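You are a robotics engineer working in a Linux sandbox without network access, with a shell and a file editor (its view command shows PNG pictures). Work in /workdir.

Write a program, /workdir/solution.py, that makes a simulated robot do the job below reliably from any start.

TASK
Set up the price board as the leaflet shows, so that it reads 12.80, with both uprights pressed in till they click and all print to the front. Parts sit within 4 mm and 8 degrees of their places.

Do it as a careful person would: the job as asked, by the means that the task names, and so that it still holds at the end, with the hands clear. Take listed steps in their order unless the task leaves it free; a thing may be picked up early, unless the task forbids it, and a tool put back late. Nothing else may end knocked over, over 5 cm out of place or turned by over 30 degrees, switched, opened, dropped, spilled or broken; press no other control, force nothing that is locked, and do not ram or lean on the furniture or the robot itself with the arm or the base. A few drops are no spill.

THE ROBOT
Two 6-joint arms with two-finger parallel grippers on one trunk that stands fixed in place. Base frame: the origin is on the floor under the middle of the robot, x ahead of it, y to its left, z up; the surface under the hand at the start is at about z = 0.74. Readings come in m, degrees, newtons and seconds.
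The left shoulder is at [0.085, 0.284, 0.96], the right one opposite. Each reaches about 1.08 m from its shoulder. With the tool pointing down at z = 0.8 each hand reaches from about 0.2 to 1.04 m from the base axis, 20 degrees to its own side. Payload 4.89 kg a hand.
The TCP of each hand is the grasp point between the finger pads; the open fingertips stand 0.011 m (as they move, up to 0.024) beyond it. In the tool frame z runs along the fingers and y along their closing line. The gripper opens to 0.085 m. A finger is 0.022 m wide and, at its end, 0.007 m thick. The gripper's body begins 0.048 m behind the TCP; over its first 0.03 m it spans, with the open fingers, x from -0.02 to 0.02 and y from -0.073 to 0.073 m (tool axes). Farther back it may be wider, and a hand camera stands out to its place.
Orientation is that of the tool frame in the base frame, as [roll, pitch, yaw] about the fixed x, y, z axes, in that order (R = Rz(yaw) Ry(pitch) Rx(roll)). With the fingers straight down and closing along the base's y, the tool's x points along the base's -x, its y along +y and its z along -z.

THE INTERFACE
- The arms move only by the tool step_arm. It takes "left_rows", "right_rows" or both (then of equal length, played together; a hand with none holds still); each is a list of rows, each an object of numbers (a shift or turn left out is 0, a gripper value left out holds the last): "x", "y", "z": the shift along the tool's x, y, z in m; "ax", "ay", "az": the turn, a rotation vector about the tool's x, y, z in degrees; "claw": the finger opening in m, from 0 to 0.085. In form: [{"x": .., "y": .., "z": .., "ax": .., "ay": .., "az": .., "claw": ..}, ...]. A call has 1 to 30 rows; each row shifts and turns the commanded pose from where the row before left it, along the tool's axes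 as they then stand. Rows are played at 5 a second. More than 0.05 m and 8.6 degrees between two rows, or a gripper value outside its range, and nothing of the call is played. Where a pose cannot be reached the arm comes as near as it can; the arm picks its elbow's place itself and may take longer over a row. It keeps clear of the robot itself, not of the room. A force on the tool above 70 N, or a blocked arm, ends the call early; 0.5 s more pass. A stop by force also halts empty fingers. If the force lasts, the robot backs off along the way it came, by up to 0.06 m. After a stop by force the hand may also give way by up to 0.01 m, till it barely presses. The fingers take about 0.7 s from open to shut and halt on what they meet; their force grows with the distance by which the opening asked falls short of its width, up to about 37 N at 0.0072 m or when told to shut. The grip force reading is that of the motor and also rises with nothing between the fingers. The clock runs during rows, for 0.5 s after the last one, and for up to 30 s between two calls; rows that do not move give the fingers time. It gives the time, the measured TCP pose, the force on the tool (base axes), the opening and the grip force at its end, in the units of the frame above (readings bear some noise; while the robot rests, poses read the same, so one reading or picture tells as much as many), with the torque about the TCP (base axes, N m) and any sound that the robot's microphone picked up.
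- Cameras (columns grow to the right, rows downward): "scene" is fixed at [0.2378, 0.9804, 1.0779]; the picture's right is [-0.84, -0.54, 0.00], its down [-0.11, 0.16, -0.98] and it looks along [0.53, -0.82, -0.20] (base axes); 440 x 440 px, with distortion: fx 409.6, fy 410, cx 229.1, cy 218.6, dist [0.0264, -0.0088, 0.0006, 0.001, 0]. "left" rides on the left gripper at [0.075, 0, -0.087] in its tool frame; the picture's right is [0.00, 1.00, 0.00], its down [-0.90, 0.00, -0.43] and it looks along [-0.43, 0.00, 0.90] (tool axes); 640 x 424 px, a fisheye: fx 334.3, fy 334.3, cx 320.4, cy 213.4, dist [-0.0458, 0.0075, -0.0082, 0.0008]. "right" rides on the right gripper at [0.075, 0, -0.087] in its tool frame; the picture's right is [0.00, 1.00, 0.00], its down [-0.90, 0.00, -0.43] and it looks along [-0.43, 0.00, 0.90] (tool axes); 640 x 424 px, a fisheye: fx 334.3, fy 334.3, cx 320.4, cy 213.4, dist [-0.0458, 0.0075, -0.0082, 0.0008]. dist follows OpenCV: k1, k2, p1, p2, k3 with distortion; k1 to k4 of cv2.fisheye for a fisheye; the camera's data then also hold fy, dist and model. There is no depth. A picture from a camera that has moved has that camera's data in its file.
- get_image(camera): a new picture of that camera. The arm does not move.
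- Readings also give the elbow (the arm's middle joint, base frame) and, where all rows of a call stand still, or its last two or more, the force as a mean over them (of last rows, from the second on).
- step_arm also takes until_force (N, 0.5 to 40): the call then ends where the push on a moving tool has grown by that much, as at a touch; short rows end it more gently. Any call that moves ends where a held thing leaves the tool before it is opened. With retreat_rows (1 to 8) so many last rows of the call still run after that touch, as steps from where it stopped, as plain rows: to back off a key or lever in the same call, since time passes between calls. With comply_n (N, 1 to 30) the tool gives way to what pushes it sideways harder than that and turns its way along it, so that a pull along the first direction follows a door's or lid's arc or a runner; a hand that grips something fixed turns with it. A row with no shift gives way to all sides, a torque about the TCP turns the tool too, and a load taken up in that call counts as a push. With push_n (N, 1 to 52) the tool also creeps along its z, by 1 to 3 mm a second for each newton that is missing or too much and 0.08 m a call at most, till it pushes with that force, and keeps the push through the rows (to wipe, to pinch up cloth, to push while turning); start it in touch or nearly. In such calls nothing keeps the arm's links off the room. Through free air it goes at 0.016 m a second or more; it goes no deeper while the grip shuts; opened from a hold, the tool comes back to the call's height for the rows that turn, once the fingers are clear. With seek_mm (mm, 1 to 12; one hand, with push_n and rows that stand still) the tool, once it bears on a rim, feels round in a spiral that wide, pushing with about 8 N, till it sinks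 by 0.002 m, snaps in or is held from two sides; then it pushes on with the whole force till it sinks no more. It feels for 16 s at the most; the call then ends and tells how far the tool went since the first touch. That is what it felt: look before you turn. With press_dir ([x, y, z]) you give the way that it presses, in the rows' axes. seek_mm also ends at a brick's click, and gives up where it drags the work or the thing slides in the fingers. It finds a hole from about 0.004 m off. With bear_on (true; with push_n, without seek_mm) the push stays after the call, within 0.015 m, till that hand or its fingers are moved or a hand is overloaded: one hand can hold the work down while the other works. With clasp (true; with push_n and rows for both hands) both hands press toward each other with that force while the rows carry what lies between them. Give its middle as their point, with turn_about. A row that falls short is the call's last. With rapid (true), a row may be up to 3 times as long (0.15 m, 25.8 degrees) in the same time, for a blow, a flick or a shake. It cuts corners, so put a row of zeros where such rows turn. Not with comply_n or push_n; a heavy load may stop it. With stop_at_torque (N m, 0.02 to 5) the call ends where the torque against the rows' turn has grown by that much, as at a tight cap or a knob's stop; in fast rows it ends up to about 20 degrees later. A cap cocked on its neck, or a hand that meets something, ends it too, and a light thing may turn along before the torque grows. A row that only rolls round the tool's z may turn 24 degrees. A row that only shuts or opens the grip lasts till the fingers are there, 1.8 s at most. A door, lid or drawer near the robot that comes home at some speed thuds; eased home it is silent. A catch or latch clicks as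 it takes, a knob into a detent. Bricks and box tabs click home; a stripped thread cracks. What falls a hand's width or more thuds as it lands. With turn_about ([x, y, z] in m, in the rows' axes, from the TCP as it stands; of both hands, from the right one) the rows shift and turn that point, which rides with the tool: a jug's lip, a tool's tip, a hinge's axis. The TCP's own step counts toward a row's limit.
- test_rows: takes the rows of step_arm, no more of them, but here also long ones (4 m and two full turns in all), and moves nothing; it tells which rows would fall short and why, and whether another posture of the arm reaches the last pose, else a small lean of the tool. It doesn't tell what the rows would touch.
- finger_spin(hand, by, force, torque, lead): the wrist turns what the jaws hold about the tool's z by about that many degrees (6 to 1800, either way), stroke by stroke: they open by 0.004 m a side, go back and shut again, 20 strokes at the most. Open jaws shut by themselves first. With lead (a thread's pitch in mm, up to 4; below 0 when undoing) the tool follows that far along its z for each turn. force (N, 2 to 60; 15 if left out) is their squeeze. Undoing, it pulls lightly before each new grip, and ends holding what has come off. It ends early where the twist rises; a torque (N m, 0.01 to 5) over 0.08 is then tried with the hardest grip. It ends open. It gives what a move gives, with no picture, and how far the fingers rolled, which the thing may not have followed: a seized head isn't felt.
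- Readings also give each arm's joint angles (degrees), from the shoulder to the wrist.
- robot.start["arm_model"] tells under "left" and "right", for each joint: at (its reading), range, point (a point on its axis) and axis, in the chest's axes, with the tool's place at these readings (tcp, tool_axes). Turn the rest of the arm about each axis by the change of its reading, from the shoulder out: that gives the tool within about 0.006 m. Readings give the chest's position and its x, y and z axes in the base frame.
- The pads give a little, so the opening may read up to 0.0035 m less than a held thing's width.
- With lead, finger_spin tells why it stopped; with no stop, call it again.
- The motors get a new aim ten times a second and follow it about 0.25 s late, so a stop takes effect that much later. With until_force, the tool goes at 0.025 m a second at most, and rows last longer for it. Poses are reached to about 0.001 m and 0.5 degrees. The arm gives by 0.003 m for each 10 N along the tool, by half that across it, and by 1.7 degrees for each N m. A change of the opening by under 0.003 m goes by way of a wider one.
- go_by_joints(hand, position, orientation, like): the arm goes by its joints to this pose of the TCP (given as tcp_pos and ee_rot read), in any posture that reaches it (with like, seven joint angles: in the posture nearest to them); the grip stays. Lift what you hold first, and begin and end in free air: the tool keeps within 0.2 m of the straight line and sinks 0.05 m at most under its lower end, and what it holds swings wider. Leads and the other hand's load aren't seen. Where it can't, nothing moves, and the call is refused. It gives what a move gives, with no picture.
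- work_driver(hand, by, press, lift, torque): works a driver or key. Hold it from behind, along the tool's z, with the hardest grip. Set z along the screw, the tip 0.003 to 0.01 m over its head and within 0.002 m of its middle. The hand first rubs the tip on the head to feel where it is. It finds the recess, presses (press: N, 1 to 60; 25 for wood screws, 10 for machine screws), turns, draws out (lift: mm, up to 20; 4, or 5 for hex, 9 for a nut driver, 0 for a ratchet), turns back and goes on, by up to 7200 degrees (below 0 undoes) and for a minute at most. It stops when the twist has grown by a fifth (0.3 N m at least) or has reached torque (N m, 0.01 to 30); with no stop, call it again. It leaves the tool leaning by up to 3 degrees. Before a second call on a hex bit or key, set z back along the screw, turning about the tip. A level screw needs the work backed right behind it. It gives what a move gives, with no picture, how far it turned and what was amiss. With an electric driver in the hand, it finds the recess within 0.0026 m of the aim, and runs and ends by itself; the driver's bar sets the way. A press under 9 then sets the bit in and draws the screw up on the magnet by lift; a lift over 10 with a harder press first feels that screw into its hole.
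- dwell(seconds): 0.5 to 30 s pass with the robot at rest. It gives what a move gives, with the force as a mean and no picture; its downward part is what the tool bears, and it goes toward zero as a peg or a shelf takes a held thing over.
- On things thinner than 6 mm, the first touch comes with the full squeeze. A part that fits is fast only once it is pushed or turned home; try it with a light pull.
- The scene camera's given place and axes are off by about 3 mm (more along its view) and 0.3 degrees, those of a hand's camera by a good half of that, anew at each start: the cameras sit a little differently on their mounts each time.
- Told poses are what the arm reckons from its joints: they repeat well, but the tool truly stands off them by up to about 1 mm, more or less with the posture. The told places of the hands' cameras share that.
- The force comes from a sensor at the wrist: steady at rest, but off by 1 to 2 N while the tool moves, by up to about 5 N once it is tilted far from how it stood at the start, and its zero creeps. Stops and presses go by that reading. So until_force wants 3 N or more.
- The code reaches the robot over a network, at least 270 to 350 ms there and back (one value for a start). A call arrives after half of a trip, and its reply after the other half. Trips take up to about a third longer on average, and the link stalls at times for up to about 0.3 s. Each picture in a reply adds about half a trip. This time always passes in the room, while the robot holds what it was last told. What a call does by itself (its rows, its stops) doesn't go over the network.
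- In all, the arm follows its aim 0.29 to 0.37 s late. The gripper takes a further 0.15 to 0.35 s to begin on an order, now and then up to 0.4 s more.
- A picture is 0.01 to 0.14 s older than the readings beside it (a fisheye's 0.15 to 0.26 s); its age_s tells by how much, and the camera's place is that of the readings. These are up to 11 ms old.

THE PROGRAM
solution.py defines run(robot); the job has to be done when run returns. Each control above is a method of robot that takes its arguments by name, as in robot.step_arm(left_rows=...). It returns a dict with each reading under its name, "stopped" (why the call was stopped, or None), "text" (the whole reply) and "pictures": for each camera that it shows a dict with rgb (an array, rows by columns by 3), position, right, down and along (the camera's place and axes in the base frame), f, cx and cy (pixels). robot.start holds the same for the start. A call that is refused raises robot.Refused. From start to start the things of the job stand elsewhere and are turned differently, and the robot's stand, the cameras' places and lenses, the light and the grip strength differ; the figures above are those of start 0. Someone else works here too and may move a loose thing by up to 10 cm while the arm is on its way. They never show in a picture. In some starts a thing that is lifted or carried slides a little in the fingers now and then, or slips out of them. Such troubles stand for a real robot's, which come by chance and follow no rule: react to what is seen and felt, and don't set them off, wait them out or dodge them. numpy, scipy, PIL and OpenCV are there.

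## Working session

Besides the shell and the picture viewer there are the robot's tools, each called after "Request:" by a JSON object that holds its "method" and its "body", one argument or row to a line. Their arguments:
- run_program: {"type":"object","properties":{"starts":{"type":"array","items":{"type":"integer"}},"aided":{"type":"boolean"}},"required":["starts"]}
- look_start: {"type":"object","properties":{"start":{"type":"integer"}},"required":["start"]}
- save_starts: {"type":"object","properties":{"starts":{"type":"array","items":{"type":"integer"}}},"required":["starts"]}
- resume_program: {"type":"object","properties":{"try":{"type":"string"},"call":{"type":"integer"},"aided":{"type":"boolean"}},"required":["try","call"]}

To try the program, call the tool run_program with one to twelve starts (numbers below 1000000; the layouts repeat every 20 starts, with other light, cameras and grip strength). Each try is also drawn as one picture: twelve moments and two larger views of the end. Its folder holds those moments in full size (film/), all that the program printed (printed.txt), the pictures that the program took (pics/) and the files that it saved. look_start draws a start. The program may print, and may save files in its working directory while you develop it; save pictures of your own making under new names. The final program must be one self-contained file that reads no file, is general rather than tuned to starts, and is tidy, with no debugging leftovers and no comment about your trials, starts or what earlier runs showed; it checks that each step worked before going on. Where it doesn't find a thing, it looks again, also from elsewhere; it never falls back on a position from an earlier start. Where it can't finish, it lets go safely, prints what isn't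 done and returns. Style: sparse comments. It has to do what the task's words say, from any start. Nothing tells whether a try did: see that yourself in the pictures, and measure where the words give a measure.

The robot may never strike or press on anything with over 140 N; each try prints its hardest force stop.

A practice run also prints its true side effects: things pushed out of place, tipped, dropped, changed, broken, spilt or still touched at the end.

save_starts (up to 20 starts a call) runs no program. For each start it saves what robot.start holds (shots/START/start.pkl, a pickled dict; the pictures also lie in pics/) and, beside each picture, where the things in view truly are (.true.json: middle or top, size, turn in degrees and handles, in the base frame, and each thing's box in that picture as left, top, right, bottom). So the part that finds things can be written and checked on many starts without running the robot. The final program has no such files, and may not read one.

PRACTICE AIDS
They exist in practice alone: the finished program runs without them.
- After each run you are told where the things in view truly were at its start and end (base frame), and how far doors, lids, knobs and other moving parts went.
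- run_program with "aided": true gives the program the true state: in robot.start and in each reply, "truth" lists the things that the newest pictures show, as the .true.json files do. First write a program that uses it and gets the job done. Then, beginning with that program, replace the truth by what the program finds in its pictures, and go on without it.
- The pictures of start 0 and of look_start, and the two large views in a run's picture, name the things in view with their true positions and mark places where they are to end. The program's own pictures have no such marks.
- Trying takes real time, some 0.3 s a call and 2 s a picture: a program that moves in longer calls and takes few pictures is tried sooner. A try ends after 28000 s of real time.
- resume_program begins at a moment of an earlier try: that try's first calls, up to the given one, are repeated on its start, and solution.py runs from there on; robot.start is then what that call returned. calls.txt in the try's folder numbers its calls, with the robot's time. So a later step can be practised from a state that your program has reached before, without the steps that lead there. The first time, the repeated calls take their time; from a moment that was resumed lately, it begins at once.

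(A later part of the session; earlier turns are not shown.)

```bash
cd /workdir; wc -l src/*.py; cat src/j_fit.py
```

```text
    86 src/a_geom.py
   274 src/b_shapes.py
   195 src/c_vision.py
   103 src/d_search.py
   260 src/d_wide.py
   188 src/e_robot.py
   285 src/f_table.py
   154 src/g_base.py
   112 src/h_find.py
   341 src/i_hold.py
   342 src/j_fit.py
    39 src/k_run.py
  2379 total


# ---------------------------------------------------------------- fitting the parts

PRICE = '1280'
SEAT = 16
UPRIGHT_TOP = SEAT + 200
HOVER = 12


@dataclasses.dataclass
class Fitting:
    """Where a part goes (mm, in the base's frame), and from where that is watched: (bearing, rise, distance)."""
    part: Thing
    seat: tuple
    mouth: float
    eyes: list
    mates: list = ()
    clicks: bool = False
    clicked: bool = False
    stuck: bool = False
    hand: Hand = None

    @property
    def depth(self):
        return self.mouth - self.seat[2]

    def high(self, grip):
        """The height over the seat at which the part is clear of it, however far it has slid in this grip."""
        return self.depth + 15 + max(sag(grip.pose, np.eye(4), self.part.shape) / MM, 30)


class Fitter:
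    def __init__(self, table):
        self.table, self.rig = table, table.rig
        self.finder = Finder(table)
        self.handler = Handler(table, self.finder)

    def learn_prints(self, rack, hand):
        """Notes the print of the plates in a rack."""
        table = self.table
        for bearing, aim in lattice((0, 15, -15), (-0.02, 0.12)):
            view = table.overlook(hand, apply(rack.pose, (0, aim, 0.04)), (bearing,), 0.2)
            if view is None or not table.confirm(rack, [view]):
                table.locate(rack, hand)
                continue
            for part in [part for part in table.on(rack) if not part.marks]:
                width, thickness, height = part.shape.size / MM
                low = 30 if part is table.star else 16 * (rack is table.figure_rack)
                points = face_points((0, -thickness / 2, (low + height) / 2), (width - 6, 0, height - low - 6))
                points = points[part.shape.distance(points) < MM]
                seen = view.clear(apply(part.pose, points), table.solids(but=[part]))
                if seen.mean() > 0.8:
                    part.marks = [Mark(points[seen], np.array([0, -1, 0]), shades(view, apply(part.pose, points[seen])))]
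            if all(part.marks for part in table.on(rack)):
                return
        raise Trouble(f'the {rack.name} could not be seen from near')

    def read_tiles(self):
        """The tiles by their figures."""
        tiles = self.table.tiles
        lines = [np.vstack([np.linspace(a, b, 30) for stroke in strokes for a, b in zip(stroke, stroke[1:])])
                 for strokes in STROKES.values()]
        scores = np.array([[np.corrcoef(np.exp(-cdist(mark.points[:, ::2] / MM, line).min(1) ** 2 / 12), -mark.shades[:, 1])[0, 1]
                            for mark in (tile.marks[0] for tile in tiles)] for line in lines])
        order = linear_sum_assignment(-scores)[1]
        if scores[range(len(lines)), order].min() < 0.5:
            raise Trouble('the figures could not be read')
        for figure, i in zip(STROKES, order):
            tiles[i].name = f'tile {figure}'
        return {figure: tiles[i] for figure, i in zip(STROKES, order)}

    def fittings(self):
        """The leaflet's steps, in their order."""
        table, tiles = self.table, self.read_tiles()
        low, side = [(25, 25, 230), (40, 30, 230), (10, 20, 250)], [(75, 25, 265), (90, 28, 280), (60, 25, 300)]
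        front, near = [(12, 15, 270), (25, 20, 270), (0, 25, 270)], [(20, 22, 230), (35, 25, 230), (5, 25, 250)]
        row = zip([tiles[figure] for figure in PRICE] + [table.unit], SLOTS)
        return [Fitting(tile, (x, STRIP_Y, SEAT), STRIP_TOP, low) for tile, x in row][::-1] \
            + [Fitting(upright, (x, SOCKET_Y, SEAT), SOCKET_TOP, side, clicks=True)
               for upright, x in zip(table.uprights, (SOCKET_X, -SOCKET_X))] \
            + [Fitting(part, (0, SOCKET_Y, z), UPRIGHT_TOP, front, table.uprights)
               for part, z in ((table.name_panel, 84), (table.offer_panel, 158), (table.rail, UPRIGHT_TOP - 16))] \
            + [Fitting(table.star, (0, SOCKET_Y, UPRIGHT_TOP - 10), UPRIGHT_TOP + 6, near, [table.rail])]

    def seat(self, job):
        """Where the part is to end, going by the parts that it fits into."""
        pose = self.table.base.pose @ at(*job.seat)
        if len(job.mates) == 2:
            ends = sorted(apply(inv(pose), [apply(mate.pose, (0, 0, 0.195)) for mate in job.mates]).tolist())
            middle, way = np.mean(ends, axis=0), np.subtract(ends[1], ends[0])
            return pose @ planar(*middle[:2], np.arctan2(way[1], way[0]) / DEG, 0)
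        if job.mates:
            x, y, yaw = flat(inv(pose) @ job.mates[0].pose)
            return pose @ planar(x, y, wrap(yaw, 180), 0)
        return pose

    def twin(self, job, hand, grip):
        """The part's turn about its height, if it has no front, that makes this grip easiest at the seat."""
        ways = [turn()] + [turn(z=180)] * (job.part.shape in MARKS)
        return min(ways, key=lambda way: strain(hand, self.seat(job) @ way @ grip.pose))

    def merit(self, job, hand, grip, need=0.002):
        """The cost of fitting the part with this grip, and a function that checks that it can be done."""
        if job.part.sightings is not None or grip.width > 2 * job.part.shape.size.min():
            return np.inf, None
        tool = self.seat(job) @ self.twin(job, hand, grip) @ grip.pose
        path = [tool, tool @ at(z=-STANDOFF), tool, at(z=job.high(grip)) @ tool]
        return strain(hand, tool), lambda: self.table.passable(hand, path, need, width=grip.width + 0.014, but=[job.part], arms=False)

    def serves(self, job, hand, grip):
        cost, check = self.merit(job, hand, grip, -0.001)
        return cost < HANDOVER_COST + 1 and check()

    def eye_pose(self, hand, target, bearing, rise, distance):
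        """The tool pose for a look at the target from the board's front, this far round to the hand's own side."""
        bearing = yaw_of(self.table.base.pose) - FACING - bearing * hand.side
        eye = target + turn(y=rise, z=bearing)[:3, :3] @ (-distance * MM, 0, 0)
        return self.rig.viewpoint(hand, eye, target + 0.03 * UP, bearing)

    def watch(self, job, hand, grip=None, choice=0):
        """Brings the other hand's camera to where it sees the part go in, out of the way of a hand with this grip."""
        table, observer = self.table, self.rig.other(hand)
        target = apply(table.base.pose, np.multiply((*job.seat[:2], job.mouth), MM))
        tools = [self.seat(job) @ at(z=z) @ self.twin(job, hand, grip) @ grip.pose
                 for z in ((job.depth + HOVER, job.high(grip), 0) if grip else ())]
        eyes = job.eyes[choice % len(job.eyes):] + job.eyes[:choice % len(job.eyes)]
        for eye in eyes + lattice((50, 75, 100, 0), (25, 40), (280, 340)):
            goal = self.eye_pose(observer, target, *eye)
            sightline = np.array([(goal @ observer.mount)[:3, 3], target])
            clear = observer.reaches(goal) and not any(
                gripper_shape(grip.width).hides(*np.split(apply(inv(tool), sightline), 2))[0] for tool in tools[:1])
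            for tool in tools:
                with hand.supposing(tool):
                    clear = clear and table.room(observer, goal, OPEN) > 0.012
            if clear and apart(goal, observer.aim)[0] < 0.01:
                return True
            observer.claw = OPEN
            if clear and table.visit(observer, goal):
                return True
        return False

    def sight(self, job, trust=1.1):
        """Measures the part and what it goes into with both cameras. Tells whether all of them were made out."""
        others = {self.table.base: self.table.steady_base()}
        others.update({mate: Body(mate.shape, mate.pose, (0.8, 0.8, 0.7, 0.4, 0.4, 0.7), reach=6) for mate in job.mates})
        views = [self.rig.look(hand) for hand in self.rig.hands]
        return bool(self.handler.measure_part(job.part, views, [job.part.pose, self.seat(job)], others, trust))

    def offset(self, job):
        """The part's bottom corners from the seat's: the greatest way aside, and the heights of its two ends, in mm."""
        half = job.part.shape.size[0] / 2
        ends = np.array([(-half, 0, 0), (half, 0, 0)])
        off = (apply(inv(self.seat(job)) @ job.part.pose, ends) - ends) / MM
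        return np.linalg.norm(off[:, :2], axis=1).max(), off[:, 2]

    def engaged(self, job, slack=1.0):
        aside, heights = self.offset(job)
        return aside < 6 * slack and heights.max() < job.depth - 4 and apart(self.seat(job), job.part.pose)[1] < 10 * slack

    def bring(self, job, height, force):
        """Moves the held part to this height over its seat. Tells whether something stopped it."""
        hand = job.part.carrier
        goal = self.seat(job) @ at(z=height) @ inv(job.part.offset) @ hand.lag()
        return self.rig.go(hand, goal, step=0.005, spin=2, until_force=force)

    def line_up(self, job, attempt):
        """Carries the held part to just over its seat. Tells whether it is seen there."""
        table, rig, handler, part = self.table, self.rig, self.handler, job.part
        hand = part.carrier
        part.offset = part.offset @ self.twin(job, hand, handler.hold_on(part))
        table.travel(hand, self.seat(job) @ at(z=job.high(handler.hold_on(part))) @ inv(part.offset))
        if not self.watch(job, hand, handler.hold_on(part), attempt):
            raise Trouble('its place cannot be watched')
        if not self.sight(job):
            handler.sight_held(part)
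            if not table.confirm(table.base, [rig.look(rig.other(hand))]):
                table.locate(table.base, rig.other(hand))
            return False
        for _ in range(3 * self.serves(job, hand, handler.hold_on(part))):
            if self.bring(job, job.depth + HOVER, 8):
                rig.go(hand, at(z=20) @ hand.aim)
            if not self.sight(job):
                return False
            aside, heights = self.offset(job)
            if aside < 2 and np.abs(heights - job.depth - HOVER).max() < 4:
                return True
        return False

    def insert(self, job):
        """Lets the part in from just over its seat, and lets go. It stays in the hand if it doesn't enter."""
        rig, hand = self.rig, job.part.carrier
        rig.clicked = False
        stopped = self.bring(job, job.depth + 4, 8)
        for depth in (11, 32)[:1 + (job.depth > 50)]:
            stopped = stopped or self.bring(job, job.depth - depth, 10)
            if not (self.sight(job, 1.4) and self.engaged(job) or rig.clicked):
                rig.go(hand, at(z=depth + 25) @ hand.aim, step=0.01)
                return
        if stopped:
            rig.go(hand, at(z=-self.offset(job)[1].max() - 5) @ hand.aim, step=0.003, until_force=12)
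        else:
            self.bring(job, -5, 10)
        if job.clicks and not rig.clicked:
            rig.go(hand, at(z=-12) @ hand.aim, step=0.003, until_force=20)
        job.clicked, job.stuck, job.hand = job.clicks and rig.clicked, False, hand
        rig.go(hand, at(z=max(hand.force[2], 0) * 0.3) @ hand.aim, settle=1)
        self.handler.release(job.part, self.table.base)

    def press(self, job, hand):
        """Presses on the part's top with the shut fingers, at its higher end."""
        table, rig, part = self.table, self.rig, job.part
        heights = self.offset(job)[1]
        x = np.clip((heights[1] - heights[0]) * 30, -70, 70) * (len(job.mates) == 2)
        top = apply(part.pose, (x * MM, 0, part.shape.bounds[1, 2]))
        tools = [shift(*top) @ turn(z=yaw_of(table.base.pose) + yaw) @ DOWN @ shift(z=-tip_depth(0)) for yaw in (0, 180, 90, -90)]
        table.park(rig.other(hand))
        for tool in sorted(tools, key=lambda tool: apart(tool, hand.aim)[1]):
            if table.passable(hand, [at(z=z) @ tool for z in (-heights.max(), 30)], 0.001, width=0.0, but=[part]):
                table.travel(hand, at(z=30) @ tool, 0.0)
                rig.clicked = False
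                rig.go(hand, at(z=-heights.max() - 12) @ tool, step=0.003, until_force=25 if job.clicks else 14)
                job.clicked |= job.clicks and rig.clicked
                rig.go(hand, at(z=50) @ tool)
                rig.grip(hand, 0.02)
                return

    def finish(self, job):
        """Looks at the part that was let go, and presses it home if need be. Tells whether it sits."""
        part, hand = job.part, job.hand or self.rig.right
        part.pass_to(self.table.base)
        for presses in range(4):
            seen = not presses and self.sight(job) or any(self.watch(job, hand, None, k) and self.sight(job) for k in range(2))
            if not seen or not self.engaged(job):
                job.stuck = part.fallen
                part.lose()
                return False
            height = self.offset(job)[1].max()
            if job.clicked or height < (3.5 if presses else 2.8) and (presses or not job.clicks):
                return True
            if presses < 3:
                self.press(job, hand)
        job.stuck = True
        return False

    def fit_part(self, job):
        handler, part = self.handler, job.part
        merit, problems, attempts = functools.partial(self.merit, job), ['it did not go in'], itertools.count()
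        self.finder.remember(part)
        for _ in range(30):
            hand = handler.holder(part)
            try:
                if part.lost:
                    self.finder.seek(part, [self.seat(job) @ at(z=z) for z in np.arange(0, job.depth, 15)])
                    handler.recognise(part)
                elif not hand and part.sightings is None and self.engaged(job, 2) and not job.stuck:
                    if self.finish(job):
                        return
                elif not hand:
                    handler.take(part, merit, lambda hand, grip: self.serves(job, hand, grip) and self.watch(job, hand, grip))
                elif part.sightings is not None:
                    handler.inspect(part)
                elif not self.serves(job, hand, handler.hold_on(part)):
                    handler.hand_over(part, merit)
                elif self.line_up(job, next(attempts)):
                    self.insert(job)
            except Dropped:
                handler.after_slip(part)
            except Trouble as trouble:
                problems.append(trouble)
                if len(problems) > 5:
                    break
                if part.fallen and not handler.holder(part):
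                    part.lose()
        raise Trouble(f'the {part.name} is not fitted: {problems[-1]}')

    def clear_rail(self):
        """Lays the top rail on the frame rack, out of the base's way."""
        table, handler, rail = self.table, self.handler, self.table.rail
        home = table.frame_rack.pose @ at(*RAIL_HOME) @ shift(*RAIL.middle)

        def place():
            swing = turn(z=wrap(yaw_of(home) - yaw_of(rail.pose), 180))
            return shift(*home[:3, 3]) @ swing @ shift(*-apply(rail.pose, RAIL.middle)) @ rail.pose

        def merit(hand, grip):
            tool = place() @ grip.pose
            return 0, lambda: table.passable(hand, [at(z=z) @ tool for z in (3, 50)], 0.001, width=0.04, but=[rail], arms=False)

        self.finder.remember(rail)
        for _ in range(12):
            try:
                if rail.lost:
                    self.finder.seek(rail)
                elif not handler.holder(rail):
                    handler.take(rail, merit)
                else:
                    handler.lay(rail, place())
                    return self.finder.seek(rail) if rail.fallen else table.locate(rail, self.rig.right)
            except Dropped:
                handler.after_slip(rail)
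        raise Trouble('the top rail could not be moved out of the way')

    def misplaced(self, jobs):
        """Looks at the whole board from the front. Gives the parts that are not seen in their places."""
        table, rig = self.table, self.rig
        target = apply(table.base.pose, (0, 0, 0.14))
        for hand in rig.hands:
            table.park(hand)
        for hand in rig.hands:
            goals = (self.eye_pose(hand, target, *eye) for eye in lattice((30, 45, 60), (20, 35), (360, 300)))
            hand.claw = OPEN
            any(table.drive(hand, table.route(hand, goal)) for goal in goals)
        bodies = {job.part: Body(job.part.shape, job.part.pose, (1.5,) * 6, reach=4) for job in jobs}
        bodies[table.base] = table.steady_base()
        table.measure([rig.look(hand) for hand in rig.hands], bodies)
        table.base.pose = bodies[table.base].pose
        for job in jobs:
            job.part.pose = bodies[job.part].pose
        return [job.part for job in jobs
                if bodies[job.part].match < 0.3 or apart(job.part.pose, table.base.pose @ at(*job.seat))[0] > 0.004]

    def put_down(self, part):
        """Lays the held part on the table near the board."""
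        table = self.table
        for x, yaw in lattice((0.18, 0.12, 0.24, -0.12), (0, 90, -90, 180)):
            pose = shift(*table.middle() + (x, 0, 0)) @ turn(z=yaw) @ DOWN @ part.offset
            try:
                return self.handler.lay(part, shift(z=table.z - apply(pose, part.shape.skin)[:, 2].min()) @ pose)
            except Dropped:
                return self.handler.after_slip(part)
            except Trouble:
                continue
        self.rig.go(part.carrier, shift(z=table.z - part.carrier.aim[2, 3]) @ part.carrier.aim, step=0.005, until_force=6)
        self.handler.release(part, None)

    def let_go(self):
        """Puts down whatever is still held, and takes the hands away."""
        for hand in self.rig.hands:
            for part in self.table.on(hand):
                self.put_down(part)
        self.table.arrange({hand: self.table.parking(hand) for hand in self.rig.hands})
```

```bash
cd /workdir; cat src/k_run.py; cat dev/up.py; cat dev/dbg.py
```

```text
# ---------------------------------------------------------------- the job

def place_base(table, fitter):
    mover = BaseMover(table)
    for _ in range(14):
        if mover.in_place():
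            return
        if mover.rail_in_the_way():
            fitter.clear_rail()
        else:
            mover.step()
    raise Trouble('the base could not be turned to the front')


def run(robot):
    table = Table(Rig(robot))
    fitter = Fitter(table)
    undone = ['all parts']
    try:
        table.survey()
        place_base(table, fitter)
        fitter.learn_prints(table.figure_rack, table.rig.left)
        fitter.learn_prints(table.frame_rack, table.rig.right)
        jobs = fitter.fittings()
        for i, job in enumerate(jobs):
            undone = [job.part.name for job in jobs[i:]]
            fitter.fit_part(job)
        undone = []
        undone = [part.name for part in fitter.misplaced(jobs)]
    except Exception as trouble:
        print('Stopped:', trouble)
    if table.edge is not None:
        try:
            fitter.let_go()
        except Exception as trouble:
            print('The hands are not clear:', trouble)
    print('Not in place: ' + ', '.join(undone) if undone else 'The price board is set up.')
exec(open('/workdir/dev/vis.py').read())
TR={122:((808,-57),(814,167)),172:((689,-141),(696,83)),149:((703,-72),(708,152)),109:((707,-76),(712,148)),166:((788,-116),(785,108)),139:((733,-126),(730,98)),114:((701,-16),(705,208)),138:((696,-228),(702,-4))}
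def frame(st):
    a,b=np.array(TR[st])*MM; d=a-b; return planar(*(a+b)/2,np.degrees(np.arctan2(d[1],d[0])),0.74)
if __name__=='__main__':
  for st in eval(sys.argv[1]):
    V=load(25,st); F=inv(frame(st)); last=None; n=0
    for i,v in enumerate(V):
        if v.s['tag'] not in ('sight name panel','sight offer panel','take name panel','take offer panel') or v.s['hand']!='right': continue
        th=v.s['things']; B=th[0][1]; U=[x[1] for x in th if x[0]=='upright']; P=[x[1] for x in th if x[0]==v.s['tag'].split(' ',1)[1]][0]
        if P is None: continue
        n+=1
        if n>11: break
        g=lambda T,p:' '.join('%5.1f'%x for x in (apply(F@T,np.array(p)*MM)/MM)[:2]-np.array([p[0] if T is B or T is P else 0,0]))
        print(st,i,v.s['tag'][:8],'| base L',g(B,(-112.2,35.4,0)),'R',g(B,(112.2,35.4,0)),'| top L',g(U[1],(0,0,195)),'R',g(U[0],(0,0,195)),'| panel L',g(P,(-107,0,0)),'R',g(P,(107,0,0)),'z %.0f'%((P[2,3]-.74)/MM))

import pickle, time as _time, traceback
np.set_printoptions(precision=1,suppress=True,linewidth=200)
SHOTS=[]; CASES=[]; G={}
def log(*a): print('%4d'%G['rig'].reply['time'] if 'rig' in G else '',*a)
def d6(A,B): return untwist(inv(A)@B)/np.repeat([MM,DEG],3)
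def wrapm(cls,name):
    def deco(f):
        old=getattr(cls,name); setattr(cls,name,lambda self,*a,**k:f(old,self,*a,**k))
    return deco
@wrapm(Table,'__init__')
def _(old,self,rig): old(self,rig); G['rig']=rig; G['table']=self
@wrapm(Rig,'look')
def _(old,self,hand,*a,**k):
    v=old(self,hand,*a,**k); t=G['table']; v.no=len(SHOTS)
    for th in self.reply.get('truth',{}).get('things',[]) if isinstance(self.reply.get('truth'),dict) else self.reply.get('truth',[]): G.setdefault('truth',{}).setdefault(th['name'],[]).append((len(SHOTS),th))
    SHOTS.append(dict(hand=hand.name,rgb=v.rgb.astype(np.uint8),focal=v.focal,centre=v.centre,dist=v.dist,pose=v.pose.copy(),mend=hand.mend.copy(),
       tools={h.name:(h.pose.copy(),h.width) for h in self.hands},joints={h.name:self.reply[h.name+'_joint angles'] for h in self.hands},t=self.reply['time'],tag=G.get('tag',''),edge=t.edge,
       things=[(x.name,x.pose if x in t.known() else None,getattr(x.carrier,'name',None)) for x in t.things]))
    return v
@wrapm(Rig,'take')
def _(old,self,reply):
    old(self,reply)
    ex=[l.split('; the commanded')[0] for l in reply['text'].split('\n') if not l.startswith(('left','right','chest','time','truth')) and l.strip() and 'as much as was asked' not in l and 'stops so far' not in l and 'picture' not in l.lower()]
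    if reply.get('stopped'): G['stop']=(reply['stopped'][:60],[(h.pose.copy(),h.force) for h in self.hands])
    if ex: log('!!',' | '.join(ex)[:160],[(h.pose[:3,3]/MM).round().tolist()+[round(h.width/MM,1)] for h in self.hands])
_print=print
def print(*a,**k):
    import sys
    if a and a[0] in ('Stopped:','The hands are not clear:') and not isinstance(a[1],Trouble): _print(traceback.format_exc()[-900:])
    _print(*a,**k)
def _tinit(self,*a): Exception.__init__(self,*a); log('TROUBLE',*a)
Trouble.__init__=_tinit
@wrapm(Table,'measure')
def _(old,self,views,bodies,*a,**k):
    r=old(self,views,bodies,*a,**k); G.setdefault('meas',[]).append((bodies,[getattr(v,'no',-1) for v in views])); return r
def meas():
    if not G['meas']: return ''
    bs,nos=max(G['meas'],key=lambda m:list(m[0].values())[-1].seen*list(m[0].values())[-1].match)
    return '#%s '%nos[0]+' '.join('%s %.2f/%d'%(t.name[:2],b.match,b.seen) for t,b in bs.items())
def f1(v): return '['+' '.join('%.1f'%x for x in np.ravel(v))+']'
@wrapm(Thing,'credit')
def _(old,self,body,views):
    G['like']=max([G.get('like',-1)]+[s for s in [likeness(m,v,body.pose) for m in self.marks for v in views] if s is not None]); return old(self,body,views)
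@wrapm(Fitter,'sight')
def _(old,self,job,*a,**k):
    G['meas']=[]; G['like']=-1; p=job.part.pose; G['tag']='sight '+job.part.name; r=old(self,job,*a,**k)
    m=d6(p,job.part.pose)
    log('  sight' if r else '  NOSIGHT',meas(),'L%.2f'%G['like'],'MOVED '+f1(m) if np.abs(m).max()>2 else '','at',f1(d6(self.seat(job),job.part.pose))); return r
@wrapm(Fitter,'watch')
def _(old,self,job,hand,*a):
    r=old(self,job,hand,*a)
    if not r: log('  NOWATCH')
    return r
@wrapm(Handler,'sight_held')
def _(old,self,part):
    G['meas']=[]; G['like']=-1; p=part.pose; G['tag']='held '+part.name; old(self,part); log('  held',meas(),'L%.2f'%G['like'],f1(d6(p,part.pose)))
@wrapm(Fitter,'bring')
def _(old,self,job,h,f):
    r=old(self,job,h,f)
    if r or h<0: log('  bring',h,bool(r),f1(d6(self.seat(job),job.part.pose)))
    return r
@wrapm(Fitter,'fit_part')
def _(old,self,job):
    G['tag']='ref '+job.part.name; G['job']=job; log('PART',job.part.name,'call',G['calls']); save_state(job); old(self,job)
@wrapm(Fitter,'press')
def _(old,self,job,hand): log('  PRESS',self.offset(job)); old(self,job,hand)
@wrapm(Fitter,'misplaced')
def _(old,self,jobs):
    G['meas']=[]; G['tag']='final'; r=old(self,jobs); log('final',meas()); log(f1([apart(j.part.pose,self.table.base.pose@at(*j.seat))[0]/MM for j in jobs])); return r
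@wrapm(Handler,'close_on')
def _(old,self,hand,part,grip):
    G['tag']='take '+part.name; G['stop']=None; r=old(self,hand,part,grip); g=grip.pose
    if not r and G['stop']: log('  stop',G['stop'][0],f1(d6(part.pose@g,G['stop'][1][hand.side<0][0])),[f1(x[1]) for x in G['stop'][1]])
    log('  close',r,hand.name,'w %.1f/%.1f'%(hand.width/MM,grip.width/MM),'feels'*int(grip.feels),'c','xyz'[np.abs(g[:3,1]).argmax()],'d',f1(g[:3,2]),f1(g[:3,3]/MM),'world',f1(hand.pose[:3,2]),'off',f1(d6(part.pose@g,hand.pose)[:3]) if r else ''); return r
@wrapm(Handler,'meet')
def _(old,self,part,visits):
    t0=_time.process_time(); r=old(self,part,visits); log('  meet',len(visits),r,[(h.pose[:3,3]/MM,h.pose[:3,2]) for h in self.rig.hands],'%.0fs'%(_time.process_time()-t0)); return r
@wrapm(Handler,'recognise')
def _(old,self,part):
    if part.sightings is None: return []
    sc=[[likeness(m,v,p@w) for m in part.marks for v,p in part.sightings] for w in turnings(part.shape)]
    r=old(self,part); log('  recognise',len(r),[[round(float(s),2) for s in row if s is not None] for row in sc]); return r
@wrapm(Finder,'seek')
def _(old,self,part,*a):
    G['tag']='seek '+part.name; case=dict(name=part.name,index=self.table.things.index(part),first=len(SHOTS),before=[v.no for v in self.before],vacated=self.vacated[0],likely=list(a[0]) if a else [],marks=[(m.points,m.normal,m.shades) for m in part.marks],tries=[])
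    CASES.append(case); t0=_time.process_time(); old(self,part,*a); case['pose']=part.pose
    log('  found',apply(part.pose,part.shape.middle)/MM,'up',part.pose[2,:3].round(2).tolist(),'%.0fs'%(_time.process_time()-t0))
@wrapm(Finder,'pin_down')
def _(old,self,part,views,region,poses,likely):
    G['meas']=[]; r=old(self,part,views,region,poses,likely); CASES[-1]['tries'].append(([v.no for v in views],poses,r[0].pose)); log('  pin',meas(),'region %.2f %.2f'%(region(poses[:1])[0],region(r[0].pose[None])[0]),apply(r[0].pose,part.shape.middle)/MM); return r
@wrapm(Handler,'nudge')
def _(old,self,part): log('  NUDGE'); old(self,part)
@wrapm(BaseMover,'step')
def _(old,self): log('base',flat(self.base.pose)*[1000,1000,1]); old(self)
def dump(): pickle.dump(SHOTS,open('shots.pkl','wb')); pickle.dump(dict(cases=CASES,states=G.get('states'),truth=G.get('truth'),marks=[[(m.points,m.normal,m.shades) for m in t.marks] for t in G['table'].things]),open('cases.pkl','wb'))
class Counter:
    def __init__(s,r): s._r=r; G['calls']=0
    def __getattr__(s,n):
        v=getattr(s._r,n)
        if n in ('step_arm','get_image','dwell','go_by_joints','test_rows'):
            def f(*a,**k): G['calls']+=1; return v(*a,**k)
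            return f
        return v
def save_state(job):
    t=G['table']
    G.setdefault('states',{})[G['calls']]=dict(job=t.things.index(job.part),edge=t.edge,
      things=[(x.name,x.pose,t.things.index(x.carrier) if x.carrier else None,[(m.points,m.normal,m.shades) for m in x.marks]) for x in t.things],
      hands=[{k:v for k,v in h.__dict__.items()} for h in t.rig.hands])
def load_state(robot,run,call):
    S=pickle.load(open('/workdir/runs/%s/cases.pkl'%run,'rb'))['states'][call]
    rig=Rig.__new__(Rig); rig.robot=robot; rig.reply=dict(robot.start,time=robot.start.get('time',0)); rig.clicked=False; rig.hands=[]
    for d in S['hands']: h=Hand.__new__(Hand); h.__dict__.update(d); rig.hands.append(h)
    rig.left,rig.right=rig.hands; t=Table(rig); t.edge=S['edge']
    for x,(n,p,c,ms) in zip(t.things,S['things']): x.name=n; x.carrier=None; x.offset=p; x.marks=[Mark(*m) for m in ms]
    for x,(n,p,c,ms) in zip(t.things,S['things']): x.pass_to(None if c is None else t.things[c])
    f=Fitter(t); jobs=f.fittings(); i=[j.part for j in jobs].index(t.things[S['job']])
    return t,f,jobs,i
_run=run
def run(robot):
    robot=Counter(robot)
    try: _run(robot)
    except Exception: print(traceback.format_exc()[-900:])
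    dump(); log('cpu %.0f'%_time.process_time())
    print((' '*100+'\n')*22)
```

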